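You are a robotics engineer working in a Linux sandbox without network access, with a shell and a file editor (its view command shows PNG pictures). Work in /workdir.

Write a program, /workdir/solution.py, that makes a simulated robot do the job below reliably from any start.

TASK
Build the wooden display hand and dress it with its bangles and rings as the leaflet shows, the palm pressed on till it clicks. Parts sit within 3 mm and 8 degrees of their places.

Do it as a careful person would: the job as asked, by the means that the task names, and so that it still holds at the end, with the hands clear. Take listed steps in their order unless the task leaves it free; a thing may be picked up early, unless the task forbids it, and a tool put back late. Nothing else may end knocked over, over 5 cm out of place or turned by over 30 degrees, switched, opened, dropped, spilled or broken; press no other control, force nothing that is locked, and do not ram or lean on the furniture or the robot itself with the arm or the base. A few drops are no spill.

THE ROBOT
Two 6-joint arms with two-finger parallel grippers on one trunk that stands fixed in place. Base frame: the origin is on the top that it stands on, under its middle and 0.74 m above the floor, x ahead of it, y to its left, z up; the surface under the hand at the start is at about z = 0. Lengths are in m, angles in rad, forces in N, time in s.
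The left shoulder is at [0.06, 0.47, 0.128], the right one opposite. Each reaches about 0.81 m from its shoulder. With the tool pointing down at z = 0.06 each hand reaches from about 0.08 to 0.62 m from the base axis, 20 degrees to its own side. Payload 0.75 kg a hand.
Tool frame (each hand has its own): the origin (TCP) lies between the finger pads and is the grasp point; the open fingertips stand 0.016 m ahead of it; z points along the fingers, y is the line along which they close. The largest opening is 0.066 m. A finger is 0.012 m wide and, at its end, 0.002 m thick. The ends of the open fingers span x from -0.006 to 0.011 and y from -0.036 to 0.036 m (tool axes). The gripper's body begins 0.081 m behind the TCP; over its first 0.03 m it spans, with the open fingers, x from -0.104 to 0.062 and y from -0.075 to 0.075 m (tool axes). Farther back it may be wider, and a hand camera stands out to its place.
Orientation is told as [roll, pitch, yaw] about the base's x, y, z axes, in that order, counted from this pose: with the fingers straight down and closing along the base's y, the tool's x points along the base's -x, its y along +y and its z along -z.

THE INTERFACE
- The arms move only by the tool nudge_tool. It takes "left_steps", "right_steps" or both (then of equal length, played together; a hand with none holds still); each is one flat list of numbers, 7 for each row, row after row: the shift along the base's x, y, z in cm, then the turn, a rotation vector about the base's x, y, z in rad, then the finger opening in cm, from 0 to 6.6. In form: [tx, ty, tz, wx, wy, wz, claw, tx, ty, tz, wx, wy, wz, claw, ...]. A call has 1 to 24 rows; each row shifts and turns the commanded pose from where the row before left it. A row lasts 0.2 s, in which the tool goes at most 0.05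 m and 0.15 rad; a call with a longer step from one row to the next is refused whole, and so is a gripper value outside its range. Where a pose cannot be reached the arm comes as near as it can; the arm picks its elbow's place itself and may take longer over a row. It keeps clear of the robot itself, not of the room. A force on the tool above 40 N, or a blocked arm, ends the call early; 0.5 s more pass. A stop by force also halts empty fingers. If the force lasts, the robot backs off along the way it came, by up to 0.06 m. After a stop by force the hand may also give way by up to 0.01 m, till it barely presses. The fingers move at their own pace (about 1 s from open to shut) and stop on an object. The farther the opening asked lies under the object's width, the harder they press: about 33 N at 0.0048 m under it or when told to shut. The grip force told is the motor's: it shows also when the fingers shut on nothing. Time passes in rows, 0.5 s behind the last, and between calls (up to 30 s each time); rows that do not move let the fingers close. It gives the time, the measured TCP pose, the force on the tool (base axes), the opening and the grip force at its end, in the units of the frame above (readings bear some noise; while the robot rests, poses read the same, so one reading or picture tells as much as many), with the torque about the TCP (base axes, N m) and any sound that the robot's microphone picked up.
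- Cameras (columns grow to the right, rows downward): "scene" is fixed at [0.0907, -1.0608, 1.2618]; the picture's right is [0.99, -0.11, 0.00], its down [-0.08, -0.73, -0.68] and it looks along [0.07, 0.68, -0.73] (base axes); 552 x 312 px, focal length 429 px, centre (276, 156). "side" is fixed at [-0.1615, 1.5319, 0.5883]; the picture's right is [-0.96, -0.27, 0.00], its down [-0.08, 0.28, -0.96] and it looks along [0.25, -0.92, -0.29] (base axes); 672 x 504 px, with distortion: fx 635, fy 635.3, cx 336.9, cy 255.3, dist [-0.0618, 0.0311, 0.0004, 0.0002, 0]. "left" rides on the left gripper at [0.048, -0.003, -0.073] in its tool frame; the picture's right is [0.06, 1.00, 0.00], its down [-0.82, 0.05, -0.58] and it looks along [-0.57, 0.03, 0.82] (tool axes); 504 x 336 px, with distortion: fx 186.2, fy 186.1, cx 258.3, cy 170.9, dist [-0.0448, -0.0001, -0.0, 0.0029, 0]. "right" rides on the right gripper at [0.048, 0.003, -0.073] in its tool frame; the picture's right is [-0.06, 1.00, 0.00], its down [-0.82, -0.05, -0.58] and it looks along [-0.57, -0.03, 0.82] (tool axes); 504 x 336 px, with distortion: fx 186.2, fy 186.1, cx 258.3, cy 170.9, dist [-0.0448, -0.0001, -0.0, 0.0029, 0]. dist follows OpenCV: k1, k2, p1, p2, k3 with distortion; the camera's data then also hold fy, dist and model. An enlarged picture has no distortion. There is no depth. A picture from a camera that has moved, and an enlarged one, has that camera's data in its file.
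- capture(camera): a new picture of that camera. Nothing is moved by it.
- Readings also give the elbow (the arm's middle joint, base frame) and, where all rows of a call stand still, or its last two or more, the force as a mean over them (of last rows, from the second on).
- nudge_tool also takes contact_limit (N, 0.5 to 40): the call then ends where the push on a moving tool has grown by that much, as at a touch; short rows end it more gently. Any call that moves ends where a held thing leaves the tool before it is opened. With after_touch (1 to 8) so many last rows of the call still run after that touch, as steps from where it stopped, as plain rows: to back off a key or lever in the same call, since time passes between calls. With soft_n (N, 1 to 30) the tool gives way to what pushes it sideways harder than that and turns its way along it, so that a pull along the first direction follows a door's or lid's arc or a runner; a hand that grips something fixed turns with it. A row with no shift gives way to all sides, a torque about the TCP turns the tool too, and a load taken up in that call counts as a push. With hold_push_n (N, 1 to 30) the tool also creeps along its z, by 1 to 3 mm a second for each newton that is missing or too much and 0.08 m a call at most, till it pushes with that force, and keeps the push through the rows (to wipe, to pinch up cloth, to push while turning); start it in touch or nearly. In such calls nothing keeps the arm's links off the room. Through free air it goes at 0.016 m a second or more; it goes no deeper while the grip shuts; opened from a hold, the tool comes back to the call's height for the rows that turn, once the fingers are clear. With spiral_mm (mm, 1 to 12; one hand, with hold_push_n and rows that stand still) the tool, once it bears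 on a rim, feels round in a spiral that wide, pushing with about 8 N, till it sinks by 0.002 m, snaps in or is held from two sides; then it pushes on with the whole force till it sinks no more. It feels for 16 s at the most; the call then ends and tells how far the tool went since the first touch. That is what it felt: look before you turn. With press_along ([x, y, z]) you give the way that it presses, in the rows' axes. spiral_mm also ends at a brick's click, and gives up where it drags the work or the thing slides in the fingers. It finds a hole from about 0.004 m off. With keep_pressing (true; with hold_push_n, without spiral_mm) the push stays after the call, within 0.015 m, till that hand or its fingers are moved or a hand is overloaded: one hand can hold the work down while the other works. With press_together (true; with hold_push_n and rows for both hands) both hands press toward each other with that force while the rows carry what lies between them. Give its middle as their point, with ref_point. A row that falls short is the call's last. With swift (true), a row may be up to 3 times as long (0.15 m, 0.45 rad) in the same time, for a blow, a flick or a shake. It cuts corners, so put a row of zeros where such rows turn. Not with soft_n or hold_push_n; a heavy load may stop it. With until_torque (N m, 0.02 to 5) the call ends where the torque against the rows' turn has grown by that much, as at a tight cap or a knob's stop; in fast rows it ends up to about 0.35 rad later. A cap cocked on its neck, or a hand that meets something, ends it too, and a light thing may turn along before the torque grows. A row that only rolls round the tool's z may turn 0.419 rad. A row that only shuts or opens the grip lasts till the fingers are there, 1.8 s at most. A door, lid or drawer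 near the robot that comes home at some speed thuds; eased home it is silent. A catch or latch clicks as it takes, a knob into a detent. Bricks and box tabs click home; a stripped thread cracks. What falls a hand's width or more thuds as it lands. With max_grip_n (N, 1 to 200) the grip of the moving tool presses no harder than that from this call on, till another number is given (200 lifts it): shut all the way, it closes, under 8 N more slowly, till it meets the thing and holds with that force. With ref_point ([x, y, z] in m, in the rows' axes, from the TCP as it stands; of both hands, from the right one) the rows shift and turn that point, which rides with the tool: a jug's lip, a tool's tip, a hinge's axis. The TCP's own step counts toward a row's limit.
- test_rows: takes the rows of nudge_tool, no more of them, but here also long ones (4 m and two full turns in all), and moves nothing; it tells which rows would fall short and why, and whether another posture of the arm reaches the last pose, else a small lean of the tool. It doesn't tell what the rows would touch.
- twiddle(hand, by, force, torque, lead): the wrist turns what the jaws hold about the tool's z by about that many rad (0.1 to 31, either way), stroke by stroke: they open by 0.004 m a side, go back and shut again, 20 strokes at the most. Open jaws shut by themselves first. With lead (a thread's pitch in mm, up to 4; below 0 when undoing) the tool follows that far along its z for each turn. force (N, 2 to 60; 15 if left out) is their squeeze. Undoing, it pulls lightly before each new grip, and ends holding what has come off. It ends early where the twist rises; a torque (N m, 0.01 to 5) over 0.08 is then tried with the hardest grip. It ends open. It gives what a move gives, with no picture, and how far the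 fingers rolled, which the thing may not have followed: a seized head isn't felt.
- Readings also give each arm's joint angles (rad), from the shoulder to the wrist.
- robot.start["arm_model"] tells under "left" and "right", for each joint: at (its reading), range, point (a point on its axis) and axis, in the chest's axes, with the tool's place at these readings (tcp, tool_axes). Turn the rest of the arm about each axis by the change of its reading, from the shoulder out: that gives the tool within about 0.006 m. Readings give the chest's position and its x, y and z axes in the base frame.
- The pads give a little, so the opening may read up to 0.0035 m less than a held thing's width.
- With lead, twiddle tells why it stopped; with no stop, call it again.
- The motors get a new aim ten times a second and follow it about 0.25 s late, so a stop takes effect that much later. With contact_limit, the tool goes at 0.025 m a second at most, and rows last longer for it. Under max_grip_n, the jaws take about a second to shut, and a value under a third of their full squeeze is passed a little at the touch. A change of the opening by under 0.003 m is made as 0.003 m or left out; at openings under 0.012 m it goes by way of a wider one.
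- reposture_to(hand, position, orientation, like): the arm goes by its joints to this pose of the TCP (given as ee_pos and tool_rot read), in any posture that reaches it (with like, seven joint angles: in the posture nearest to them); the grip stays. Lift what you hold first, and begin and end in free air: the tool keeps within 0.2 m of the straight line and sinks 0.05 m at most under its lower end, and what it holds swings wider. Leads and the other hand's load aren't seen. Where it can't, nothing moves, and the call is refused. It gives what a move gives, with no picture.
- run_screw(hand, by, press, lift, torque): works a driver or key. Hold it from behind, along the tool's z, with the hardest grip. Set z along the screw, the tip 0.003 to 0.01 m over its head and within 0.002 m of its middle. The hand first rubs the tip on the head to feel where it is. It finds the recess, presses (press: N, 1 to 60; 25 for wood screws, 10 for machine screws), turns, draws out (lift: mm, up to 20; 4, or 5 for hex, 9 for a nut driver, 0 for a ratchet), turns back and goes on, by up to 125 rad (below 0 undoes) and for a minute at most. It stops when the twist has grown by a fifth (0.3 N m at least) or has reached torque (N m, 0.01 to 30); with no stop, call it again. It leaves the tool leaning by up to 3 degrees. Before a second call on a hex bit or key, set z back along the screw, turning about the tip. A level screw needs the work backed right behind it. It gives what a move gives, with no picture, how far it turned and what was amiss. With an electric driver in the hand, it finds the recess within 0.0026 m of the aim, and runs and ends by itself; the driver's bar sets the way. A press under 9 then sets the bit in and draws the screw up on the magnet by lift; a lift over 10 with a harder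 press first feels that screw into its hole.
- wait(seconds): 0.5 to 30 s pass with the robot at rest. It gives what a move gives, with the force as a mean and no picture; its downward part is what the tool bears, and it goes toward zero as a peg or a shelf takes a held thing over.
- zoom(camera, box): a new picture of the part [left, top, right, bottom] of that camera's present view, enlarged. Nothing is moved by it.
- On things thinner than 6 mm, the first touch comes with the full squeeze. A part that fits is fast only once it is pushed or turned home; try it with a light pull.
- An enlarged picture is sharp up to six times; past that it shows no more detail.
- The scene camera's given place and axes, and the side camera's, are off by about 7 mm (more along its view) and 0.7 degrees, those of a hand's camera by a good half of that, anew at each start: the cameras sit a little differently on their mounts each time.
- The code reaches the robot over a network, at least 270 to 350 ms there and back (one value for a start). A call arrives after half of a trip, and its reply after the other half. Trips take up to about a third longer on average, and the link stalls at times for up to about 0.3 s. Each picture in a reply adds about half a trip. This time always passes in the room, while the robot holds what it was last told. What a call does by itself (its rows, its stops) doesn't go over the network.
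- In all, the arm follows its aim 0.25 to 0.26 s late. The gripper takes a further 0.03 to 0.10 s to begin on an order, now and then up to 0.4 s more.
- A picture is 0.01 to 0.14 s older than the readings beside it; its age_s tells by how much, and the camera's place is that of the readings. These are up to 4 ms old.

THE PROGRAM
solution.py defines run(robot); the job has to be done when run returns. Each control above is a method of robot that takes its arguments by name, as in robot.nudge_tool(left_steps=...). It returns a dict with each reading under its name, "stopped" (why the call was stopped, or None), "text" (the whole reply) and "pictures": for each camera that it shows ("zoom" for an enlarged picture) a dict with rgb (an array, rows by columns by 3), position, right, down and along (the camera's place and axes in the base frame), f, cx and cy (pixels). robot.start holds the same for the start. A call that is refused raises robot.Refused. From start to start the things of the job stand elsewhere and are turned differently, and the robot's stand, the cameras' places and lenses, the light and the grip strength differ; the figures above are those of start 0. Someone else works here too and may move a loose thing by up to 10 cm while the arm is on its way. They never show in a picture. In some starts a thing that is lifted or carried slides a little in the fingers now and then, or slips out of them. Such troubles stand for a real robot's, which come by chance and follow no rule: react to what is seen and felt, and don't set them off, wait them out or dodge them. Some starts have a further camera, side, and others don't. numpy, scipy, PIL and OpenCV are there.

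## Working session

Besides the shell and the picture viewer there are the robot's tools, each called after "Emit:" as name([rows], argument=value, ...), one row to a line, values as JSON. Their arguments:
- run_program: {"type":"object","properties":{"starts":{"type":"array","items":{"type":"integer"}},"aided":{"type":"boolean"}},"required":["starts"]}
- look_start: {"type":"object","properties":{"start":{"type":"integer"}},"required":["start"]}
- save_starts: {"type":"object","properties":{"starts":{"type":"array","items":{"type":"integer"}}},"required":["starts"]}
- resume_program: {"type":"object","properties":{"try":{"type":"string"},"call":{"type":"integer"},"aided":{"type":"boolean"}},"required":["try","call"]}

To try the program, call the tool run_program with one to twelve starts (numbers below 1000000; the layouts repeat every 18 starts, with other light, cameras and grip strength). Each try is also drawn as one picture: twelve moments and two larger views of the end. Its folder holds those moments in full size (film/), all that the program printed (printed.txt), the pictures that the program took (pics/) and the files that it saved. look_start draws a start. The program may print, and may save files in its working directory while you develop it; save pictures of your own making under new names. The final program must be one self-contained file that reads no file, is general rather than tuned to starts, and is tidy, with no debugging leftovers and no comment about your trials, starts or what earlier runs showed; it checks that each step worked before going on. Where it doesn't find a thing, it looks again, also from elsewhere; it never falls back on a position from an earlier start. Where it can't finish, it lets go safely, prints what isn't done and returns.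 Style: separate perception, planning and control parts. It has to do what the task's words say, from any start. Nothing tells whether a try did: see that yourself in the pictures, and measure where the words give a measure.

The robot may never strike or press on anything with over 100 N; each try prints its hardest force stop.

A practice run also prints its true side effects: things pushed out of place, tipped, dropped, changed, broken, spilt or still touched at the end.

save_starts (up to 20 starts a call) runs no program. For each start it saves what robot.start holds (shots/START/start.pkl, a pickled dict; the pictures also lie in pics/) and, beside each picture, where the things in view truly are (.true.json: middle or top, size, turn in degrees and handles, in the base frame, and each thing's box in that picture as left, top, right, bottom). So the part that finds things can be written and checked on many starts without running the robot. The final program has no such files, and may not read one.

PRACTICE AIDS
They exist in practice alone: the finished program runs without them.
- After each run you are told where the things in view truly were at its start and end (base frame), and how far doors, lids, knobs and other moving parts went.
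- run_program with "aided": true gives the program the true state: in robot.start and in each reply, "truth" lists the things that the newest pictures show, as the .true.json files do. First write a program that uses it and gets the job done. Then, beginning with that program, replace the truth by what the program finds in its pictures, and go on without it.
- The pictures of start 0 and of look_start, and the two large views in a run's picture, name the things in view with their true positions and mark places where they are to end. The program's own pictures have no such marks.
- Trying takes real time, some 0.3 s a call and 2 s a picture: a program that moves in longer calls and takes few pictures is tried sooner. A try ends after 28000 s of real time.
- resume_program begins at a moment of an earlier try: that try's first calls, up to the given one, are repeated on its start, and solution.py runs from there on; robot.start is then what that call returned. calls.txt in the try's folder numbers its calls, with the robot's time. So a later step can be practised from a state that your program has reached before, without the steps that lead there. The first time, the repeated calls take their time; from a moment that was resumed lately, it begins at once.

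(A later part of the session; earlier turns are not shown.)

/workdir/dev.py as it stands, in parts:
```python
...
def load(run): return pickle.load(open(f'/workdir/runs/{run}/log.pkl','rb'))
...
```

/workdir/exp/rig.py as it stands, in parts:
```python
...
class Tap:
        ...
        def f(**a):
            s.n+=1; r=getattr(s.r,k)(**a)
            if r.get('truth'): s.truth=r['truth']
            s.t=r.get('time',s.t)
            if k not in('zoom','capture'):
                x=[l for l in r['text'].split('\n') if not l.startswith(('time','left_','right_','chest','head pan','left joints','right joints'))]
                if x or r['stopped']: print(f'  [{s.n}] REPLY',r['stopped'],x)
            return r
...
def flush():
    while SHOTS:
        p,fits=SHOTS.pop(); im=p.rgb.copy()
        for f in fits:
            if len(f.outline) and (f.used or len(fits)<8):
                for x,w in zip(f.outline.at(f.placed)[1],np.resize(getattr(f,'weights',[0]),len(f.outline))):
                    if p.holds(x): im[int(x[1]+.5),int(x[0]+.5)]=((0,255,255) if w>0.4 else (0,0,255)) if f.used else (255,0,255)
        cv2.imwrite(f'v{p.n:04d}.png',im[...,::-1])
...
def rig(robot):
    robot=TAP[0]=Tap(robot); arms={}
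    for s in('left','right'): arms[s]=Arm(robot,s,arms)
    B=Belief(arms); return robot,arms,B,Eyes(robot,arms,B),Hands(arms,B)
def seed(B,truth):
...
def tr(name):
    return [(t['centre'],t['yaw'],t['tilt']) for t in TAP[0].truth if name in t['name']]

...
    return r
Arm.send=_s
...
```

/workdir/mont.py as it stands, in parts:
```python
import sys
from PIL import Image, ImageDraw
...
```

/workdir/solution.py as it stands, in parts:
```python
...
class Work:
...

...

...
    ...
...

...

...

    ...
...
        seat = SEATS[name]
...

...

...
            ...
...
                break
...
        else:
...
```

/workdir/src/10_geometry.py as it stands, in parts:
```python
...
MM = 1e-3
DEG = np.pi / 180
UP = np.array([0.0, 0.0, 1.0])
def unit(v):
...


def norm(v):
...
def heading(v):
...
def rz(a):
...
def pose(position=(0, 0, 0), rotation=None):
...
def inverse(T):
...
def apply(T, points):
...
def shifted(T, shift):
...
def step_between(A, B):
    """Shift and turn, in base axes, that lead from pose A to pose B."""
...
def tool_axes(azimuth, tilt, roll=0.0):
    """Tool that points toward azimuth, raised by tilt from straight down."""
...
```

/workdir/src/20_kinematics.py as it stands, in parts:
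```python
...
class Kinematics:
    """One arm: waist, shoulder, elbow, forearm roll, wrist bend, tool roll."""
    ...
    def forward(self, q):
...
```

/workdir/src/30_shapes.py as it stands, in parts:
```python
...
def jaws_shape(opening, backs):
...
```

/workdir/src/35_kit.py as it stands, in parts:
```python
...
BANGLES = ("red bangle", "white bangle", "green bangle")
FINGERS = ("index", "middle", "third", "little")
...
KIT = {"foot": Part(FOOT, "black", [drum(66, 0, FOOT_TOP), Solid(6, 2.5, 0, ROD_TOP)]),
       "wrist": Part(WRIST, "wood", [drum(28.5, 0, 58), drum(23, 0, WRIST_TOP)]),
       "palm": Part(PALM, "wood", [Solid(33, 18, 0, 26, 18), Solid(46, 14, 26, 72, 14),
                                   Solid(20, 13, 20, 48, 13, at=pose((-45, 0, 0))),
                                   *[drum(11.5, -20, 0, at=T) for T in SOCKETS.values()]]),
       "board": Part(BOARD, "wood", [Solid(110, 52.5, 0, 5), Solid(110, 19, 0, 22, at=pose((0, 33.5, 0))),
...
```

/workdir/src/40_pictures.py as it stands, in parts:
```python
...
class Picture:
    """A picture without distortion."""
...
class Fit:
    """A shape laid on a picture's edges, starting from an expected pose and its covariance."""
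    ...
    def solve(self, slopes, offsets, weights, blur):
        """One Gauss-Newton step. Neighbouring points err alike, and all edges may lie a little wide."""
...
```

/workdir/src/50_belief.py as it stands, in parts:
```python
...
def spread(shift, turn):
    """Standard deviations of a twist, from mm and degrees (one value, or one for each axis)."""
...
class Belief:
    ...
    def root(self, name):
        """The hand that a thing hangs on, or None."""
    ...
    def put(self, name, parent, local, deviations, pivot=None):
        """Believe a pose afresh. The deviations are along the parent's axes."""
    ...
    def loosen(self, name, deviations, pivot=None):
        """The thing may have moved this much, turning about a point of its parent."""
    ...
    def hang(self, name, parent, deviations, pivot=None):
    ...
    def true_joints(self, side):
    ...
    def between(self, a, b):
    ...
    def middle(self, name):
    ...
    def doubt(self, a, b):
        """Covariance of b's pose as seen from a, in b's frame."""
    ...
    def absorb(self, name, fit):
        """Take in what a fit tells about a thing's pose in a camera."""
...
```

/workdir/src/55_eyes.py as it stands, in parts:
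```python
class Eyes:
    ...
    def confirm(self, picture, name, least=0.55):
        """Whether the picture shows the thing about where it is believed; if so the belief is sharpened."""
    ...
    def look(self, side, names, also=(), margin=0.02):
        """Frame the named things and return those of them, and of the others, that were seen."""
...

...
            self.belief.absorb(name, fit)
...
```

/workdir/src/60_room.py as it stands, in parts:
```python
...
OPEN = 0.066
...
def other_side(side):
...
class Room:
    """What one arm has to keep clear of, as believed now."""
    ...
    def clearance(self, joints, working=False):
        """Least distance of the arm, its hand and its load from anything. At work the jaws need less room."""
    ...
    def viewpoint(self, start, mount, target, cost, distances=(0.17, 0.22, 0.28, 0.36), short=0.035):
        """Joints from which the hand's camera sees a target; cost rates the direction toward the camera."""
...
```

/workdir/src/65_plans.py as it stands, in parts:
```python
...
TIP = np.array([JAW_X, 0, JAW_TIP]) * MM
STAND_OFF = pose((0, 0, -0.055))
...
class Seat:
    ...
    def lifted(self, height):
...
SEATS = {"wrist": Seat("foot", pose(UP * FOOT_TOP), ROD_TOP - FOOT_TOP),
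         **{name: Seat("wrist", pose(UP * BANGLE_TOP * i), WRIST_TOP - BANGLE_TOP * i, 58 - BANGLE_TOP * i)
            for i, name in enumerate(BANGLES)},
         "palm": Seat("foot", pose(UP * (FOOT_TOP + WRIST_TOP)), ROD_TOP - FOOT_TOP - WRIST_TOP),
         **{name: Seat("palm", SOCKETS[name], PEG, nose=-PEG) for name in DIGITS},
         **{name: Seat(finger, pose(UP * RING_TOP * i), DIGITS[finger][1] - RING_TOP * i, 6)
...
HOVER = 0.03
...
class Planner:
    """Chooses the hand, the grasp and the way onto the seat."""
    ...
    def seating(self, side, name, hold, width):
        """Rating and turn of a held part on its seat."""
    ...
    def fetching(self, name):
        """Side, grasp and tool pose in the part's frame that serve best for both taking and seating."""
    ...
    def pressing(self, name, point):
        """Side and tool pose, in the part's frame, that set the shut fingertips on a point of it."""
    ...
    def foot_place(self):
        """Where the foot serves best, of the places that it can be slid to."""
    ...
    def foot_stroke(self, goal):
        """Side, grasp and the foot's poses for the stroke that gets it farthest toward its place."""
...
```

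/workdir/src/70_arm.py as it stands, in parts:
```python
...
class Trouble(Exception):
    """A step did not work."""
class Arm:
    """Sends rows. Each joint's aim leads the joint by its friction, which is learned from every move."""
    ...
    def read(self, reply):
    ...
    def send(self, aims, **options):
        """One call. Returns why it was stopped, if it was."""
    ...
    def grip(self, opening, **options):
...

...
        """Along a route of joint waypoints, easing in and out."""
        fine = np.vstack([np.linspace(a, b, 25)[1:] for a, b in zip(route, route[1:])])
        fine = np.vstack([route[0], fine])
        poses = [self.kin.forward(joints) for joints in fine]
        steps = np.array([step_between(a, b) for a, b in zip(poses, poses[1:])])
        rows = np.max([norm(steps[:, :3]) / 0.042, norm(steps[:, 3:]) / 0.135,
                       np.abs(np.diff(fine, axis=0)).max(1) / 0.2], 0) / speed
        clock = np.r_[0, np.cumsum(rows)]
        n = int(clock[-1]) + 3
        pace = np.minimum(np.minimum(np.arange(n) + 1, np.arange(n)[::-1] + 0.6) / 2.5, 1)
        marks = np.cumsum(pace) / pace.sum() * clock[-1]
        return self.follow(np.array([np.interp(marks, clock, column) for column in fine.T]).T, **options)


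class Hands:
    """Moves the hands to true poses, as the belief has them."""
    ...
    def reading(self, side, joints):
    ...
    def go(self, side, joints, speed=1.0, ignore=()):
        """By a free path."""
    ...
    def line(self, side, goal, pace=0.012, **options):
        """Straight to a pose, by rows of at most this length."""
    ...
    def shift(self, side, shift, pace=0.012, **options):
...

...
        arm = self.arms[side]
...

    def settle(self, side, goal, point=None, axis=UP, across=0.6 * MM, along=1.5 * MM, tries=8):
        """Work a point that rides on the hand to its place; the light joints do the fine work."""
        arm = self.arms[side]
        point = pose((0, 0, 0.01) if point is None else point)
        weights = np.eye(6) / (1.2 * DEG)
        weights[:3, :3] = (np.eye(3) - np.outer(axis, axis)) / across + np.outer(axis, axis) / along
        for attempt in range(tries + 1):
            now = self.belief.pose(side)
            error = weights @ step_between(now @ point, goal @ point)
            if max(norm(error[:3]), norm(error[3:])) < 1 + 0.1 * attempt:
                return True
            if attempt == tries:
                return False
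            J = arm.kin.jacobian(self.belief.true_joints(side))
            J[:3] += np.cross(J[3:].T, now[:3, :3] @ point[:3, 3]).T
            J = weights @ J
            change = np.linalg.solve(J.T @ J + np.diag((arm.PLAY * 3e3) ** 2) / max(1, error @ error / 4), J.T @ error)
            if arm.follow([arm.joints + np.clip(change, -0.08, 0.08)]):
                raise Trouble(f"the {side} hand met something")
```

```bash
cd /workdir
python3 - <<'E'
s=open('src/55_eyes.py').read()
a=s.index('    def find_jaws')
s=s[:a]+'''    def find_jaws(self, picture, side):
        """Learn how a camera stands to a hand from the jaws in its view."""
        name, camera = side + " jaws", picture.camera
        fit = Fit(picture, jaws_shape(self.arms[side].opening, (42, 0)), self.belief.between(camera, name),
                  self.belief.doubt(camera, name))
        if fit.support > 0.88:
            self.belief.absorb(name, fit)
        return fit.support > 0.88


'''
open('src/55_eyes.py','w').write(s)
E
cat > src/80_work.py <<'E'
# ======================================================================================
# Control: the steps of the work
# ======================================================================================


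class Work:
    """Takes parts and seats them, one hand working and the other one watching."""

    def __init__(self, arms, belief, eyes):
        self.arms, self.belief, self.eyes = arms, belief, eyes
        self.hands, self.planner = Hands(arms, belief), Planner(belief)

    def park(self, side):
        kin = self.arms[side].kin
        y = np.sign(kin.shoulder[1])
        self.hands.go(side, kin.solve(pose(kin.shoulder + (0.22, -0.02 * y, 0.15), tool_axes(-0.1 * y, 0))))

    def reach(self, side, poses):
        """Go to the first of some tool poses, with the other arm out of the way of all of them."""
        kin, here = self.arms[side].kin, self.belief.true_joints(side)
        joints = [kin.solve(T) for T in poses]
        shared, alone = Room(self.belief, side), Room(self.belief, side, alone=True)
        if any(shared.clearance(q) < min(alone.clearance(q), 0.04) for q in (*joints, *np.linspace(here, joints[0], 12))):
            self.park(other_side(side))
        self.hands.go(side, joints[0])

    def watch(self, side, point, axis, poses):
        """Bring the other hand's camera to see a point from the side, across the working hand's own view."""
        mate = other_side(side)
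        own = unit(np.cross(axis, np.cross(self.belief.pose(side + " camera")[:3, 3] - point, axis)))
        room = Room(self.belief, mate, reserved=[self.arms[side].kin.solve(T) for T in poses])
        joints = room.viewpoint(self.belief.true_joints(mate), self.belief.locals[mate + " camera"], point,
                                lambda way: 2.5 * (way @ own) ** 2 + 2 * abs(way @ axis - 0.35))
        if joints is None:
            raise Trouble("there is no free view of the work")
        self.arms[mate].claw = OPEN
        self.hands.go(mate, joints)

    def grasp(self, side, name, grasp, hold):
        belief, arm = self.belief, self.arms[side]
        at = lambda back: belief.pose(name) @ hold @ pose(-UP * back)
        arm.claw = max(grasp.opening, 0.045)
        self.reach(side, [at(0) @ STAND_OFF, at(0)])
        belief.loosen(name, spread((1.5, 1.5, 0), (0, 0, 1)))
        if not self.eyes.look(side, [name]):
            raise Trouble(f"the {name} is not where it was")
        arm.claw = grasp.opening
        self.hands.line(side, at(0.024))
        if not self.eyes.look(side, [name], margin=0.012):
            raise Trouble(f"the {name} is not where it was")
        axis = belief.pose(side)[:3, 2]
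        self.hands.settle(side, at(0.016), TIP, axis, 0.8 * MM, 3 * MM)
        self.hands.line(side, at(0), 0.004, free=False)
        if name != "palm":
            self.hands.settle(side, at(0), TIP, axis, MM, MM, 4)
        arm.grip(0, max_grip_n=grasp.squeeze)
        if not -0.004 < arm.opening - grasp.width < 0.002:
            raise Trouble(f"the jaws did not close on the {name}")
        belief.hang(name, side, spread(1.2, 2.5), TIP)

    def let_go(self, side, name, bearer, deviations, by=0.008):
        arm = self.arms[side]
        self.belief.hang(name, bearer, deviations)
        arm.grip(arm.opening + by)
        self.hands.line(side, self.belief.pose(side) @ STAND_OFF, 0.008)

    def slide_foot(self):
        belief, goal = self.belief, self.planner.foot_place()
        for _ in range(4):
            step = step_between(belief.pose("foot"), goal)
            if norm(step[:3]) < 0.02 and norm(step[3:]) < 8 * DEG:
                return
            side, grasp, way = self.planner.foot_stroke(goal)
            self.grasp(side, "foot", grasp, grasp.pose)
            hold = belief.between("foot", side)
            self.hands.shift(side, UP * 0.007, 0.004, free=False)
            route = [self.hands.reading(side, self.arms[side].kin.solve(shifted(T @ hold, UP * 0.007))) for T in way]
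            self.arms[side].travel([self.arms[side].joints, *route], 0.35, free=False)
            self.eyes.look(side, ["foot"])
            self.hands.relax(side)
            T = belief.pose("foot")
            belief.put("foot", None, pose(T[:3, 3] * (1, 1, 0), rz(heading(T[:3, 0]))), np.zeros(6))
            self.let_go(side, "foot", None, spread((3, 3, 0.1), (0.05, 0.05, 3)), 0.03)
            self.eyes.look(side, ["foot"])

    def take(self, name):
        side, grasp, hold = self.planner.fetching(name)
        self.grasp(side, name, grasp, hold)
        self.hands.shift(side, UP * 0.024, 0.004, rest=0, free=False)
        self.hands.shift(side, UP * 0.035)
        self.eyes.look(side, [name])
        return side

    def offset(self, name):
        """Where a part's leading end is, and where its axis points, in the frame of its seat."""
        seat = SEATS[name]
        T = inverse(seat.pose) @ self.belief.between(seat.bearer, name)
        return apply(T, seat.nose) - seat.nose, T[:3, 2]

    def sight(self, side, name):
        """Look at a held part and its bearer with both cameras."""
        belief, seat = self.belief, SEATS[name]
        belief.loosen(name, spread(0.5, 0.7), TIP)
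        belief.loosen(seat.bearer, spread((0.3, 0.3, 0.05), 0.1))
        mouth = apply(belief.pose(seat.bearer) @ seat.lifted(seat.entry), seat.nose)
        points = np.vstack([apply(belief.pose(name), KIT[name].skin), mouth, mouth - UP * 0.02])
        for camera in (other_side(side), side):
            picture = self.eyes.picture(camera, points, 0.015)
            for thing in dict.fromkeys(("foot", "wrist", "palm", seat.bearer, name)):
                if thing == name or belief.root(thing) is None and norm(belief.middle(thing) - mouth) < 0.13:
                    self.eyes.confirm(picture, thing)

    def fit(self, side, name):
        belief, seat, arm = self.belief, SEATS[name], self.arms[side]
        _, turn = self.planner.seating(side, name, belief.between(name, side), arm.opening)
        at = lambda height: belief.pose(seat.bearer) @ seat.lifted(height) @ turn @ belief.between(name, side)
        nose = lambda: apply(belief.between(side, name), seat.nose)
        mouth = belief.pose(seat.bearer) @ seat.lifted(seat.entry) @ pose(seat.nose)
        poses = [at(seat.entry + HOVER), at(seat.release), at(seat.release) @ STAND_OFF]
        self.reach(side, poses)
        self.watch(side, mouth[:3, 3], mouth[:3, 2], poses)
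        belief.loosen(name, spread(1.5, 2), TIP)
        self.sight(side, name)
        self.hands.line(side, at(seat.entry + 0.008), 0.006)
        for _ in range(4):
            self.sight(side, name)
            self.hands.settle(side, at(seat.entry + 0.003), nose(), mouth[:3, 2])
            self.hands.line(side, at(seat.entry - 0.006), 0.002, free=False)
            self.sight(side, name)
            if self.offset(name)[0][2] < seat.entry - 0.0025:
                break
            self.hands.line(side, at(seat.entry + 0.006), 0.003, free=False)
        else:
            raise Trouble(f"the {name} did not go on")
        while self.offset(name)[0][2] > seat.release + 0.03:
            height = self.offset(name)[0][2]
            self.hands.line(side, at(height - 0.025), 0.004, free=False)
            self.sight(side, name)
            if self.offset(name)[0][2] > height - 0.005:
                raise Trouble("stuck")
        for _ in range(3):
            self.hands.line(side, at(seat.release - 0.002), 0.003, free=False)
            self.sight(side, name)
            if self.offset(name)[0][2] < seat.release + 0.001:
                break
        self.let_go(side, name, seat.bearer, spread(1.5, 2))
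        if seat.release:
            belief.put(name, seat.bearer, seat.pose, spread((1, 1, 3), (3, 3, 0)))
        self.eyes.look(other_side(side), [name], [seat.bearer])


E
python3 - <<'E'
s=open('/workdir/src/70_arm.py').read()
s=s.replace('def travel(self, route, speed=1.0):','def travel(self, route, speed=1.0, **options):').replace("for column in fine.T]).T)","for column in fine.T]).T, **options)")
s=s.replace('''    def settle(self''','''    def relax(self, side):
        """Let the arm rest where it is, without pushing."""
        arm = self.arms[side]
        arm.send([arm.kin.forward(arm.joints + arm.leads.mean(0))])

    def settle(self''')
open('/workdir/src/70_arm.py','w').write(s)
s=open('/workdir/exp/rig.py').read()
s+='''
_send=Arm.send; MOVES=[]
def _s(self,aims,**o):
    r=_send(self,aims,**o); lead=self.kin.solve(self.aim)-self.joints
    MOVES.append(dict(n=TAP[0].n,side=self.side,aim=self.aim,q=self.joints,F=self.force,T=self.reply[self.side+'_torque'],leads=self.leads.copy()))
    who=[f.name for f in __import__('traceback').extract_stack()[-6:-1] if f.name not in('follow','send','run','<module>')]
    print(f"  [{TAP[0].n}] {TAP[0].t:.0f}s {self.side[0]} {'.'.join(who[-3:])} rows {len(aims)} F {self.force} lead {(lead*1e3).round().astype(int)} op {self.opening*1e3:.1f}/{self.squeeze:.0f}")
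    return r
Arm.send=_s
if 'Work' in globals():
    _sight=Work.sight
    def _si(self,side,name,*a,**k):
        o0=self.offset(name); r=_sight(self,side,name,*a,**k); o=self.offset(name)
        print(f'  OFFSET {name} before {(o0[0]/MM).round(1)} now {(o[0]/MM).round(1)} tilt {(o[1][:2]/DEG).round(1)} entry {SEATS[name].entry/MM:.0f}'); return r
    Work.sight=_si
'''
open('/workdir/exp/rig.py','w').write(s)
E
cat > exp/e5.py <<'E'
def run(robot):
    robot,arms,B,E,H=rig(robot); seed(B,robot.start['truth']); W=Work(arms,B,E)
    try:
        for s,y in (('right',-1),('left',1)):
            print(E.find_jaws(Picture(robot.start['pictures'][s],s+' camera'),s))
            H.shift(s,UP*0.05,0.03); W.park(s)
        for s,y in (('left',1),('right',-1)):
            for P,az,tilt in (((0.3,0.25,0.25),-1.5,-10),((0.25,0.2,0.24),0,-15),((0.3,0.35,0.22),-1,20)):
                H.go(s,arms[s].kin.solve(pose(np.array(P)*(1,y,1),tool_axes(az*y,tilt*DEG))))
                p=E.picture(s); print(E.find_jaws(p,s))
                for n in ('foot','board','palm','wrist',*BANGLES): E.confirm(p,n)
            print('errors',B.errors[s][:6]/DEG)
        print('===== foot'); W.slide_foot(); print('TRUE',tr('foot'))
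        for name in SEATS:
            print('=====',name)
            s=W.take(name); W.fit(s,name); print('TRUE',tr(name.split()[-1] if name not in FINGERS else 'finger'),tr('foot'),'offset',W.offset(name)[0]/MM)
            if name=='palm':
                s,hold=W.planner.pressing('palm',np.array((-0.004,0,0.092))); A=arms[s]; A.claw=0
                at=lambda h:B.pose('palm')@shifted(hold,UP*h)
                W.reach(s,[at(0.04),at(0)]); W.watch(s,apply(at(0),TIP),UP,[at(0)]); E.look(s,['palm']); H.line(s,at(0.008)); H.settle(s,at(0.004),TIP); H.line(s,at(-0.002),0.002,free=False)
                for F in (5,10,15,20,25,30):
                    z0=B.pose(s)[2,3]; A.send([A.aim]*8,hold_push_n=F,press_along=[0,0,-1]); print(A.reply['text'][:10],{k:v for k,v in A.reply.items() if not k.startswith(('left','right','text','truth','arm_','chest','head'))})
                    B.loosen('palm',spread(1.5,1)); E.look(other_side(s),['palm']); print('PRESS',F,(B.pose(s)[2,3]-z0)/MM,tr('palm'),W.offset('palm')[0]/MM)
                    if 'click' in A.reply['text']: break
                A.send([shifted(A.aim,UP*0.01*k) for k in range(1,7)])
    finally: flush(); pickle.dump(MOVES,open('moves.pkl','wb'))
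E
./build.sh exp/rig.py exp/e5.py
```

```text
(no output)
```

Emit:
run_program(starts=[8], aided=true)

```text
start 8: the program crashed; ended at 312 s after 211 calls; force stops 0; side effects: show bangle green is still touched; picture: runs/009_start8/film.png
truly, at the start (base frame, m): display foot middle [0.272, -0.022, 0.06], turned 114.0 degrees; wooden wrist middle [0.139, -0.184, 0.038], turned 77.0 degrees; resin bangle middle [0.231, -0.367, 0.008], turned -142.0 degrees; resin bangle middle [0.368, -0.48, 0.008], turned -122.0 degrees; resin bangle middle [0.49, -0.232, 0.008], turned -73.0 degrees; wooden thumb middle [0.407, 0.013, 0.032], turned -65.0 degrees; medium wooden finger middle [0.262, 0.271, 0.049], turned -110.0 degrees; long wooden finger middle [0.233, 0.19, 0.056], turned -110.0 degrees; medium wooden finger middle [0.205, 0.109, 0.049], turned -110.0 degrees; short wooden finger middle [0.248, 0.231, 0.041], turned -110.0 degrees; band ring middle [0.178, 0.21, 0.023], turned -110.0 degrees; band ring middle [0.154, 0.144, 0.023], turned -110.0 degrees; band ring middle [0.201, 0.276, 0.023], turned -110.0 degrees; wooden palm middle [0.341, -0.218, 0.015], turned -160.0 degrees; peg board middle [0.202, 0.202, 0.012], turned -110.0 degrees; leaflet middle [0.57, 0.189, 0.133], turned -88.0 degrees
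truly, at the end (base frame, m): display foot middle [0.259, -0.003, 0.06], turned 92.0 degrees; wooden wrist middle [0.258, -0.003, 0.058], turned 55.0 degrees; resin bangle middle [0.257, -0.003, 0.028], turned -45.0 degrees; resin bangle middle [0.258, -0.004, 0.043], turned -10.0 degrees; resin bangle middle [0.258, -0.004, 0.106], turned -25.0 degrees; wooden thumb middle [0.407, 0.013, 0.032], turned -65.0 degrees; medium wooden finger middle [0.262, 0.271, 0.049], turned -110.0 degrees; long wooden finger middle [0.233, 0.19, 0.056], turned -110.0 degrees; medium wooden finger middle [0.205, 0.109, 0.049], turned -110.0 degrees; short wooden finger middle [0.248, 0.231, 0.041], turned -110.0 degrees; band ring middle [0.178, 0.21, 0.023], turned -110.0 degrees; band ring middle [0.154, 0.144, 0.023], turned -110.0 degrees; band ring middle [0.201, 0.276, 0.023], turned -110.0 degrees; wooden palm middle [0.341, -0.218, 0.015], turned -160.0 degrees; peg board middle [0.202, 0.202, 0.012], turned -110.0 degrees; leaflet middle [0.57, 0.189, 0.133], turned -88.0 degrees
3 -0.   0.6] -> [264.7  -5.9  -0.1] [-0.   0.1 91.9]
    [203] l wrist: ok sup 0.93 sh 0.24 sur 1.3 d [-0.1 -0.   0.5] -> [-0.8  0.8 20.5] [  0.    0.2 -27.5]
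    [203] l green bangle: ok sup 1.00 sh 0.68 sur 0.9 d [ 0.5 -0.2 -0.5] -> [  5.9 -32.2  20.5] [ 136.4 -104.2  -19.5]
    [204] r foot: ok sup 0.98 sh 0.33 sur 1.0 d [-0.5 -0.1 -0.3] -> [264.7  -5.9  -0.1] [-0.   0.1 91.9]
    [204] r wrist: ok sup 0.89 sh 0.45 sur 1.3 d [-0.2  0.1  0.2] -> [-0.9  1.  20.5] [  0.1   0.1 -27.5]
    [204] r green bangle: ok sup 0.99 sh 0.68 sur 2.3 d [-0.2  0.5  0.1] -> [  5.7 -32.1  20.4] [ 136.1 -104.3  -19.6]
  OFFSET green bangle before [-0.5 -0.7 49.1] now [-0.8 -1.4 49. ] tilt [-0.   0.1] entry 45
  [205] 305s r fit.settle rows 2 F [-2.6 -5.4 -1.4] lead [  3  -9 -18  -9  -2  10] op 3.4/33
  [206] 306s r fit.settle rows 2 F [2.3 3.9 2.8] lead [ 3 -6 -7 -5  6  5] op 3.4/33
  [207] 307s r fit.settle rows 2 F [0.  1.2 1.9] lead [ 3 -5 -5 -4  3  6] op 3.4/33
  [208] 309s r fit.line rows 6 F [1.9 2.4 4.8] lead [ 2  2  0 -1 -9  3] op 3.4/34
    [209] l foot: NO sup 0.88 sh 0.07 sur 0.6 d [-0.1  0.2  0.1] -> [264.7  -5.9  -0.1] [-0.   0.1 91.9]
    [209] l wrist: ok sup 0.94 sh 0.16 sur 0.9 d [-0.   0.3 -0.2] -> [-0.8  1.  20.5] [  0.1   0.1 -27.6]
    [209] l green bangle: ok sup 0.97 sh 0.66 sur 0.9 d [ 0.5 -0.2 -0.4] -> [  6.  -32.3  20.6] [ 136.3 -104.   -19.7]
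    [210] r foot: ok sup 1.00 sh 0.29 sur 0.9 d [-0.4  0.1 -0.4] -> [264.7  -5.9  -0.1] [-0.   0.1 91.9]
    [210] r wrist: ok sup 0.95 sh 0.51 sur 1.2 d [-0.2 -0.   0.2] -> [-0.9  1.  20.5] [  0.1   0.1 -27.7]
    [210] r green bangle: ok sup 0.99 sh 0.68 sur 1.6 d [-0.2  0.4  0.1] -> [  5.8 -32.1  20.5] [ 136.1 -104.2  -19.7]
  OFFSET green bangle before [ 0.1 -0.3 44.3] now [-0.6 -1.5 43.5] tilt [-0.2  0.2] entry 45
  [211] 312s r fit.line rows 4 F [-1.5 -4.2 -5.4] lead [  2 -25 -16  -5   0   7] op 3.4/33
Traceback (most recent call last):
  File "solution.py", line 1515, in run
    s=W.take(name); W.fit(s,name); print('TRUE',tr(name.split()[-1] if name not in FINGERS else 'finger'),tr('foot'),'offset',W.offset(name)[0]/MM)
                    ~~~~~^^^^^^^^
  File "solution.py", line 1403, in fit
    raise Trouble(f"the {name} did not go on")
<run_path>.Trouble: the green bangle did not go on
```

```bash
cd /workdir && sed -n '/===== foot/,/===== white/p' runs/009_start8/printed.txt | grep -v "^    " | cut -c1-130; grep -E "REPLY|^True|^False" runs/009_start8/printed.txt | cut -c1-200; grep " NO " runs/009_start8/printed.txt | grep -v "sh 0.[01]" | cut -c1-100
```

```text
===== foot
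  [17] 40s r reach.go.travel rows 12 F [ -6.2 -14.2  -3.4] lead [  5  -8   0  -8 -15   2] op 45.1/0
  [19] 43s r slide_foot.grasp.line rows 4 F [ 6.4 13.5  1.1] lead [ -1 -35   0  -6  -8   6] op 30.0/0
  [21] 44s r slide_foot.grasp.settle rows 2 F [1.1 2.9 3.2] lead [  5  -5   3 -10 -12   1] op 30.0/0
  [22] 46s r slide_foot.grasp.line rows 6 F [1.3 1.7 4.5] lead [  5   1   3  -8 -14   5] op 30.0/0
  [23] 48s r slide_foot.grasp.settle rows 2 F [2.  3.5 4.6] lead [  5   0   2  -4 -13  10] op 30.0/0
  [24] 49s r slide_foot.grasp.settle rows 2 F [2.  3.  3.8] lead [  4   2   1  -2 -11   7] op 30.0/0
  [25] 50s r slide_foot.grasp.grip rows 1 F [0.3 0.7 7. ] lead [ 4  2 -1 -2 -9  7] op 4.8/33
  [26] 52s r slide_foot.shift.line rows 3 F [ -0.5  -1.7 -15.7] lead [  5 -41 -13  -6   0   9] op 4.8/33
  [27] 55s r slide_foot.travel rows 12 F [ -4.4 -23.6  -3.1] lead [ 21  -2 -22   5 -16  29] op 6.4/33
  [29] 56s r _run_code.slide_foot.relax rows 1 F [ 5.4 12.2  6.4] lead [ -1 -18   2  -6  -6  12] op 6.2/33
  [30] 58s r slide_foot.let_go.grip rows 1 F [-1.1 -1.4 -0.3] lead [  0 -19   3  -7  -7  17] op 36.1/0
  [31] 61s r slide_foot.let_go.line rows 8 F [-0.5 -2.4 -6.8] lead [  7 -38 -13  -7  -2   5] op 36.1/0
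  [33] 66s r park.go.travel rows 17 F [6.2 1.3 5.5] lead [ 11 -15  15  -6 -12  17] op 36.1/0
  [34] 70s l reach.go.travel rows 15 F [  5.7 -12.    2.9] lead [ -3 -39   8   1  -9  -2] op 45.1/0
  [36] 72s l slide_foot.grasp.line rows 3 F [  6.6 -17.    1.7] lead [  1 -50   4   6  -8   2] op 30.0/0
  [38] 73s l slide_foot.grasp.settle rows 2 F [-0.9  1.3 -0.4] lead [  1 -21  -3   2   2  -2] op 30.0/0
  [39] 75s l slide_foot.grasp.settle rows 2 F [-4.7 12.9 -1.4] lead [ -3 -10  -7  -5  -1   1] op 30.0/0
  [40] 76s l slide_foot.grasp.settle rows 2 F [-6.4 12.1 -1.2] lead [ -2 -11  -3   3  -9  -2] op 30.0/0
  [41] 78s l slide_foot.grasp.line rows 6 F [ 0.9 -1.1  3.9] lead [-2 -5 -2  3 -2 -3] op 30.0/0
  [42] 79s l slide_foot.grasp.settle rows 2 F [-2.6  6.   0.7] lead [-2 -8 -3  2 -3 -3] op 30.0/0
  [43] 80s l slide_foot.grasp.settle rows 2 F [-2.3  4.1  1.8] lead [-2 -7 -4  2 -5 -5] op 30.0/0
  [44] 82s l slide_foot.grasp.settle rows 2 F [ 1.3 -3.6  3.5] lead [-2 -9 -7  7  0 -5] op 30.0/0
  [45] 83s l slide_foot.grasp.settle rows 2 F [-3.1  6.5 -0.6] lead [ -1  -8 -13   2   6  -7] op 30.0/0
  [46] 84s l slide_foot.grasp.grip rows 1 F [-3.2  7.4  3.2] lead [ -2 -10  -8   0  -3   0] op 4.8/33
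  [47] 86s l slide_foot.shift.line rows 3 F [ -4.   10.4 -13.7] lead [ -1 -29 -23   0  12   0] op 4.8/33
  [48] 88s l slide_foot.travel rows 8 F [  9.5 -22.8  -0.9] lead [ -3 -46   4   0   5  26] op 5.0/33
  [50] 90s l _run_code.slide_foot.relax rows 1 F [ 0.4 -0.8 -1.4] lead [ -2 -14 -12  -1   3  -1] op 4.8/33
  [51] 91s l slide_foot.let_go.grip rows 1 F [ 0.8  0.4 -1.1] lead [ -2 -15 -11   0   0  -1] op 34.7/0
  [52] 94s l slide_foot.let_go.line rows 8 F [-0.3  0.3 -4.5] lead [ -2 -46  -9   1  -2  -3] op 34.7/0
TRUE [([0.259, -0.003, 0.06], 92.0, 0)]
===== wrist
  [54] 99s l park.go.travel rows 17 F [ 7.  -1.5  4.9] lead [ -2 -19   0   2  -1  -7] op 34.7/0
  [55] 102s r reach.go.travel rows 13 F [0.8 0.  5.8] lead [ 12   9   6  -9 -15  14] op 66.1/0
  [57] 104s r take.grasp.line rows 4 F [-0.2  1.5  5.8] lead [  3   7   5  -8 -12  12] op 66.1/0
  [59] 106s r take.grasp.settle rows 2 F [0.1 1.7 5.7] lead [ -3   9   3  -3 -11   8] op 66.1/0
  [60] 107s r take.grasp.settle rows 2 F [-2.9 -6.3 -0.5] lead [ -1  10 -10  -2 -10   8] op 66.1/0
  [61] 108s r take.grasp.settle rows 2 F [-3.1 -7.1 -1.5] lead [ -1  11 -11   0 -10   4] op 66.1/0
  [62] 111s r take.grasp.line rows 6 F [-0.6  2.2  4.6] lead [  7  13   3 -13 -14  19] op 66.1/0
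  [63] 112s r take.grasp.grip rows 1 F [0.2 0.4 6.6] lead [  8  13   2 -13 -13  20] op 56.3/33
  [64] 114s r take.shift.line rows 6 F [ 0.2 -0.4 -8.6] lead [  5 -16 -13  -4  -8   6] op 56.3/33
  [65] 116s r take.shift.line rows 4 F [ 0.1 -0.4 -8.4] lead [  3 -13 -14  -4  -9   5] op 56.3/33
  [67] 120s r reach.go.travel rows 10 F [ -6.8 -13.   -7.4] lead [ -1  -2 -14  -6   1   7] op 56.0/32
  [68] 124s l watch.go.travel rows 14 F [0.8 0.4 3.8] lead [-1  2 -4  3 -5  0] op 65.8/0
  OFFSET wrist before [  3.3  -1.7 124.2] now [  3.8  -3.2 123.3] tilt [ 0.1 -0.3] entry 100
  [71] 126s r fit.line rows 4 F [ 7.7 13.5  2.6] lead [  5 -40   5  -7 -12  11] op 56.0/32
  OFFSET wrist before [  0.    0.6 102.1] now [ -1.3   0.8 102.4] tilt [ 0.6 -0.5] entry 100
  [74] 129s r fit.settle rows 2 F [ 7.1 14.8  2.8] lead [  3 -41   6  -4 -14   3] op 56.0/32
  [75] 131s r fit.line rows 6 F [ 5.  15.6  2.2] lead [ -1 -40   4  -6  -8   2] op 56.0/32
  OFFSET wrist before [ 0.9  0.2 93.3] now [-0.8 -0.5 92.9] tilt [0. 0.] entry 100
  [78] 134s r fit.line rows 8 F [1.5 3.7 3.4] lead [ 1  1 -1 -5 -7  1] op 56.0/32
  OFFSET wrist before [-0.1  0.6 67.5] now [-0.6 -0.4 67.1] tilt [-0.9  0.9] entry 100
  [81] 138s r fit.line rows 8 F [0.9 3.4 3.5] lead [-3  4 -4  2 -1 -1] op 56.0/32
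  OFFSET wrist before [ 0.7  0.6 42.8] now [ 0.2 -0.  42.4] tilt [-0.9  0.5] entry 100
  [84] 141s r fit.line rows 8 F [0.4 2.  3.1] lead [-1  1 -4 -2  1  6] op 56.0/32
  OFFSET wrist before [ 0.7  0.4 16.3] now [-1.   0.4 15.6] tilt [ 0.1 -0.3] entry 100
  [87] 145s r fit.line rows 7 F [ 1.   1.  13.5] lead [  3   4   5  -8 -12   8] op 56.0/32
  OFFSET wrist before [1.1 0.7 0.8] now [-0.8  0.4  0.9] tilt [0.1 0.1] entry 100
  [90] 148s r fit.let_go.grip rows 1 F [1.2 1.8 0.7] lead [  2   4   4  -5 -10   6] op 63.8/0
  [91] 150s r fit.let_go.line rows 8 F [ 0.4 -0.8 -5.8] lead [  2 -32 -16   1   3   1] op 63.8/0
TRUE [([0.258, -0.003, 0.058], 54.0, 0)] [([0.259, -0.003, 0.06], 92.0, 0)] offset [0.1 0.5 1.3]
===== red bangle
  [93] 155s r reach.go.travel rows 15 F [3.5 6.1 1.4] lead [  2   3   1  -4 -11  17] op 44.8/0
  [95] 158s r take.grasp.line rows 5 F [0.2 1.5 5.5] lead [ 2 19 -2 -2 -8  9] op 21.8/0
  [97] 159s r take.grasp.settle rows 2 F [0.4 1.8 5.5] lead [ -4  16   1   4 -11   0] op 21.8/0
  [98] 161s r take.grasp.settle rows 2 F [0.2 2.  5.7] lead [-6 18 -2  7 -7 -2] op 21.8/0
  [99] 163s r take.grasp.line rows 6 F [0.  2.5 5.7] lead [ -2  21   0 -11 -11  11] op 21.8/0
  [100] 164s r take.grasp.settle rows 2 F [-0.1  1.7  5.3] lead [ 2 18 -2 -3 -7  7] op 21.8/0
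  [101] 165s r take.grasp.grip rows 1 F [0.2 0.  5. ] lead [ 1 17 -2 -2 -8  6] op 3.1/33
  [102] 168s r take.shift.line rows 7 F [ 0.8 -1.5 -7.2] lead [ -3  -7 -15  10  -3 -14] op 3.1/33
  [103] 169s r take.shift.line rows 4 F [ 0.6 -0.4 -7.6] lead [  0  -9 -14   5  -5  -6] op 3.1/33
  [105] 175s r reach.go.travel rows 22 F [ -3.5 -12.4  -3.7] lead [  7   1 -17  -3  -1   7] op 3.1/33
  [106] 178s l watch.go.travel rows 8 F [ 0.5 -1.1  3.3] lead [ -6   0   2  13   3 -14] op 65.8/0
  OFFSET red bangle before [ 2.5  1.4 97.1] now [ 3.8  0.9 97.9] tilt [-1.8 -0.3] entry 75
  [109] 181s r fit.line rows 4 F [0.2 0.  1.8] lead [ 5  2 -6 -6  0  6] op 3.1/33
  OFFSET red bangle before [-0.3  1.  83.5] now [-1.1  0.  83.2] tilt [-0.2  0.1] entry 75
  [112] 183s r fit.settle rows 2 F [0.5 2.6 4. ] lead [-2  6 -8  2  1 -1] op 3.1/33
  [113] 184s r fit.settle rows 2 F [0.1 0.5 3.3] lead [ 0  5 -7 -7 -1  3] op 3.1/34
  [114] 186s r fit.line rows 6 F [1.9 3.4 3.7] lead [ 6  1 -1 -6 -6  8] op 3.1/34
  OFFSET red bangle before [ 0.7 -0.6 68.7] now [-0.6 -1.6 68.2] tilt [0.4 0.1] entry 75
  [117] 190s r fit.line rows 6 F [1.8 2.1 4.6] lead [ 6  3 -1 -7 -7 11] op 3.1/33
  OFFSET red bangle before [ 0.5 -0.5 57. ] now [-0.7 -1.2 56.6] tilt [0.3 0.1] entry 75
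  [120] 192s r fit.let_go.grip rows 1 F [-3.2 -2.8  2.4] lead [  0   0  -1 -12  -8  12] op 10.9/0
  [121] 195s r fit.let_go.line rows 8 F [-1.4 -0.3 -6.2] lead [  1 -37 -14  -2  -1  -2] op 11.2/0
TRUE [([0.257, -0.003, 0.028], -45.0, 0), ([0.368, -0.48, 0.008], -122.0, 0), ([0.49, -0.232, 0.008], -73.0, 0)] [([0.259, -0.003,
===== white bangle
True
True
True
True
True
True
True
True
```

```bash
cd /workdir && sed -n '/===== green/,$p' runs/009_start8/printed.txt | grep -v "^    " | cut -c1-130 | sed -n 12,36p; python3 mont.py 3 1 runs/009_start8/v0{118,209,210}.png
```

```text
  [167] 263s r reach.go.travel rows 13 F [2.1 2.4 4.7] lead [ 0  2  0 -3 -6 -4] op 3.4/33
  [168] 265s l watch.go.travel rows 5 F [ 2.3  6.9 -0.2] lead [ -1   6 -21   0   6  -2] op 65.8/0
  OFFSET green bangle before [ 0.4  3.8 74.7] now [-0.2  2.4 73.4] tilt [ 0.2 -0.1] entry 45
  [171] 268s r fit.line rows 5 F [-0.3  1.7  4.7] lead [ 0  4 -4 -5 -6  2] op 3.4/33
  OFFSET green bangle before [-0.9 -3.1 52.8] now [-2.1 -4.2 52.6] tilt [ 0.4 -0.1] entry 45
  [174] 271s r fit.settle rows 2 F [1.6 1.8 5.5] lead [ 4  6 -7 -8  1  5] op 3.4/34
  [175] 272s r fit.settle rows 2 F [-2.2 -7.6 -1.5] lead [  4   2 -13  -1   5   3] op 3.4/33
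  [176] 273s r fit.settle rows 2 F [-1.  -5.7 -2.6] lead [  4 -13 -16  -1   0   3] op 3.4/33
  [177] 274s r fit.settle rows 2 F [-1.2 -3.2 -2.7] lead [  3 -17 -13   0  -7   2] op 3.4/33
  [178] 276s r fit.settle rows 2 F [-2.4 -5.6 -4.1] lead [  1 -18 -13  -1  -7   2] op 3.4/32
  [179] 278s r fit.line rows 6 F [1.9 5.8 2.4] lead [ -1 -11  -3  -4  -4   4] op 3.4/33
  OFFSET green bangle before [ 2.3  1.5 43.9] now [ 1.4  0.2 43.4] tilt [-0.6 -0.2] entry 45
  [182] 280s r fit.line rows 4 F [-2.4 -4.6 -4.6] lead [  4 -22 -17  -9   1  12] op 3.4/34
  OFFSET green bangle before [-0.7  1.6 47.8] now [-0.9  0.7 47.8] tilt [ 0.2 -0.3] entry 45
  [185] 283s r fit.settle rows 2 F [ 1.   0.3 -2. ] lead [  5 -21 -14  -7  -5   7] op 3.4/33
  [186] 284s r fit.settle rows 2 F [4.4 8.8 1.1] lead [  4 -21  -5 -11   3  12] op 3.4/33
  [187] 285s r fit.settle rows 2 F [3.  7.  1.1] lead [  2 -19  -4  -8   2   7] op 3.4/32
  [188] 287s r fit.line rows 6 F [1.5 5.9 4. ] lead [ 1 -8 -5 -5  0  4] op 3.4/33
  OFFSET green bangle before [ 1.3  0.6 43.7] now [ 0.3 -0.3 43.2] tilt [-0.7 -0.4] entry 45
  [191] 290s r fit.line rows 4 F [-2.8 -8.4 -4.6] lead [  4  -6 -27  -6  10   4] op 3.4/33
  OFFSET green bangle before [-2.1 -0.2 47.6] now [-2.3 -0.9 47.5] tilt [0.3 0.2] entry 45
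  [194] 292s r fit.settle rows 2 F [ 0.8  0.6 -1.5] lead [  3 -16 -14  -6  -4   4] op 3.4/33
  [195] 294s r fit.settle rows 2 F [-0.7  0.1 -1. ] lead [  1 -15 -13 -12   4   9] op 3.4/33
  [196] 295s r fit.settle rows 2 F [-1.5 -1.  -1. ] lead [  1 -14 -12 -11   6   8] op 3.4/33
  [197] 296s r fit.settle rows 2 F [-2.1 -4.2 -1.9] lead [  1 -13  -9  -6  -2   8] op 3.4/33
```

View /workdir/tmp/m.png

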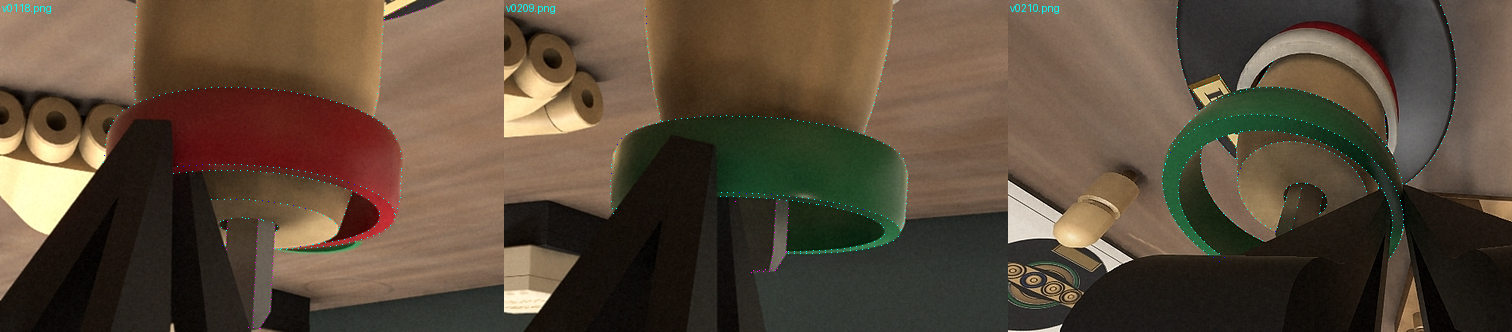

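```bash
cd /workdir && cat > t10.py <<'E'
from dev import *
M=[m for m in pickle.load(open(f'runs/{sys.argv[1]}/moves.pkl','rb')) if m['side']==sys.argv[2]]
a,b=map(int,sys.argv[3:5])
np.set_printoptions(formatter={'int':lambda x:'%4d'%x})
for p,m in zip(M,M[1:]):
    if a<=m['n']<=b:
        d=pickle.load(open('shots/8/start.pkl','rb')); K=Kinematics(d['arm_model'][m['side']],np.array(d['chest position']))
        i=lambda v:(v*1e3).round().astype(int)
        print(m['n'],'moved',i(m['q']-p['q']),'lead',i(K.solve(m['aim'])-m['q']),'lo',i(m['leads'][0]),'hi',i(m['leads'][1]))
E
python3 t10.py 009_start8 right 166 211; python3 t10.py 009_start8 right 105 117
```

```text
167 moved [ 630  -70 -194  100  227 -237] lead [   0    2    0   -3   -6   -4] lo [  -2  -35  -18   -2   -5    3] hi [   6    4   -6    0    5    5]
171 moved [ -15    9   61    7  -66  -26] lead [   0    4   -4   -5   -6    2] lo [  -7  -11  -14  -10   -6   -4] hi [   0    2    0   -3    1    5]
174 moved [   3    4   13   -2  -27    0] lead [   4    6   -7   -8    1    5] lo [   0  -11  -14  -10   -6    2] hi [   0    4   -4   -5    1    5]
175 moved [   5    6   -3   -3    2    2] lead [   4    2  -13   -1    5    3] lo [   0  -11  -14   -8    1    2] hi [   4    6   -7   -5    1    5]
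176 moved [   1   -2    1    3   12    0] lead [   4  -13  -16   -1    0    3] lo [   0  -11  -13   -1    1    2] hi [   4    2   -7   -1    5    5]
177 moved [   0    3   -6    1    1    0] lead [   3  -17  -13    0   -7    2] lo [   0  -13  -16   -1    0    2] hi [   4    2   -7   -1    0    5]
178 moved [   0   -1    0    1   -1    0] lead [   1  -18  -13   -1   -7    2] lo [   0  -17  -13   -1   -7    2] hi [   4  -17   -7    0    0    5]
179 moved [   0   -2   18    5  -36   -6] lead [  -1  -11   -3   -4   -4    4] lo [   0  -18  -13   -1   -7    2] hi [   4  -17   -7    0    0    5]
182 moved [  -1    0  -18    4   38   -1] lead [   4  -22  -17   -9    1   12] lo [   0  -18  -13   -1   -7    2] hi [   4  -17   -7    0    0    5]
185 moved [  -1    0   -3    2   -6    0] lead [   5  -21  -14   -7   -5    7] lo [   0  -18  -13   -1   -7    2] hi [   4  -17   -7    0    0    5]
186 moved [   0    0    0   -3   -1    1] lead [   4  -21   -5  -11    3   12] lo [   0  -21  -14   -7   -5    2] hi [   5  -17   -7    0    0    7]
187 moved [   1   -1    2   -8    4    9] lead [   2  -19   -4   -8    2    7] lo [   0  -21  -14  -11   -5    2] hi [   5  -17   -5    0    3   12]
188 moved [  -2    0   20    8  -33   -9] lead [   1   -8   -5   -5    0    4] lo [   0  -21  -14   -8   -5    2] hi [   5  -17   -4    0    2    7]
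191 moved [   2   -1  -15  -10   35    7] lead [   4   -6  -27   -6   10    4] lo [   0  -21  -14   -8   -5    2] hi [   5  -17   -4    0    2    7]
194 moved [   1    1   -4    9   -5   -8] lead [   3  -16  -14   -6   -4    4] lo [   0  -21  -14   -8   -5    2] hi [   5  -17   -4    0    2    7]
195 moved [  -4    1   -2   -1    1    0] lead [   1  -15  -13  -12    4    9] lo [   0  -21  -14   -8   -4    4] hi [   3  -16   -4   -6    2    7]
196 moved [   0   -1    1   -3   -1    2] lead [   1  -14  -12  -11    6    8] lo [   1  -21  -14  -12   -4    4] hi [   3  -15   -4   -6    4    9]
197 moved [   0    0   -2   -5   10    0] lead [   1  -13   -9   -6   -2    8] lo [   1  -21  -14  -11   -4    4] hi [   3  -14   -4   -6    6    9]
198 moved [   0   -1    1    3   -4    2] lead [   2  -11   -9   -4   -6    6] lo [   1  -21  -14   -6   -4    4] hi [   3  -13   -4   -6   -2    9]
199 moved [   0    1   18    2  -30   -2] lead [   2   -1   -3   -3   -5    2] lo [   1  -21  -14   -6   -6    4] hi [   3  -11   -4   -4   -2    9]
202 moved [   0    1  -21   -1   33   -4] lead [   4  -11  -20   -5    4    3] lo [   1  -21  -14   -6   -6    4] hi [   3  -11   -4   -4   -2    9]
205 moved [   0   -1   -2    8   -8    1] lead [   3   -9  -18   -9   -2   10] lo [   1  -21  -14   -6   -6    4] hi [   3  -11   -4   -4   -2    9]
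206 moved [   0   -1    5   -8   -2    9] lead [   3   -6   -7   -5    6    5] lo [   1  -21  -18   -9   -2    4] hi [   3   -9   -4   -9   -2   10]
207 moved [   1    1   -1    0    6   -5] lead [   3   -5   -5   -4    3    6] lo [   1  -21  -18   -5   -2    4] hi [   3   -6   -7   -5    6    5]
208 moved [   0    2   12    1  -17   -1] lead [   2    2    0   -1   -9    3] lo [   1  -21  -18   -5   -2    6] hi [   3   -5   -5   -4    3    6]
211 moved [   0    1  -21    4   32    0] lead [   2  -25  -16   -5    0    7] lo [   1  -21  -18   -5   -2    6] hi [   3   -5   -5   -4    3    6]
105 moved [ 386  708 -1097  325  189 -1570] lead [   7    1  -17   -3   -1    7] lo [   0   -9  -14   -2  -12   -6] hi [   5   15    0    5   -5    3]
109 moved [   1   20   13   -4   -1   11] lead [   5    2   -6   -6    0    6] lo [   0  -23  -17  -10   -1    7] hi [   7    1   -6   -3    6   16]
112 moved [  -1    1   11   -1  -13   -3] lead [  -2    6   -8    2    1   -1] lo [   0  -23  -17   -6   -1    6] hi [   5    2   -6   -3    6    6]
113 moved [  -4    4    0   11    1   -9] lead [   0    5   -7   -7   -1    3] lo [  -2  -23  -17   -6    1   -1] hi [   5    6   -8    2    6    6]
114 moved [   1   13    9   -7  -18   -4] lead [   6    1   -1   -6   -6    8] lo [   0  -23  -17   -7   -1    3] hi [   5    5   -7   -7    6    6]
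117 moved [   0    9   26    2  -38   -4] lead [   6    3   -1   -7   -7   11] lo [   0  -23  -17   -7   -1    3] hi [   5    5   -7   -7    6    6]
```

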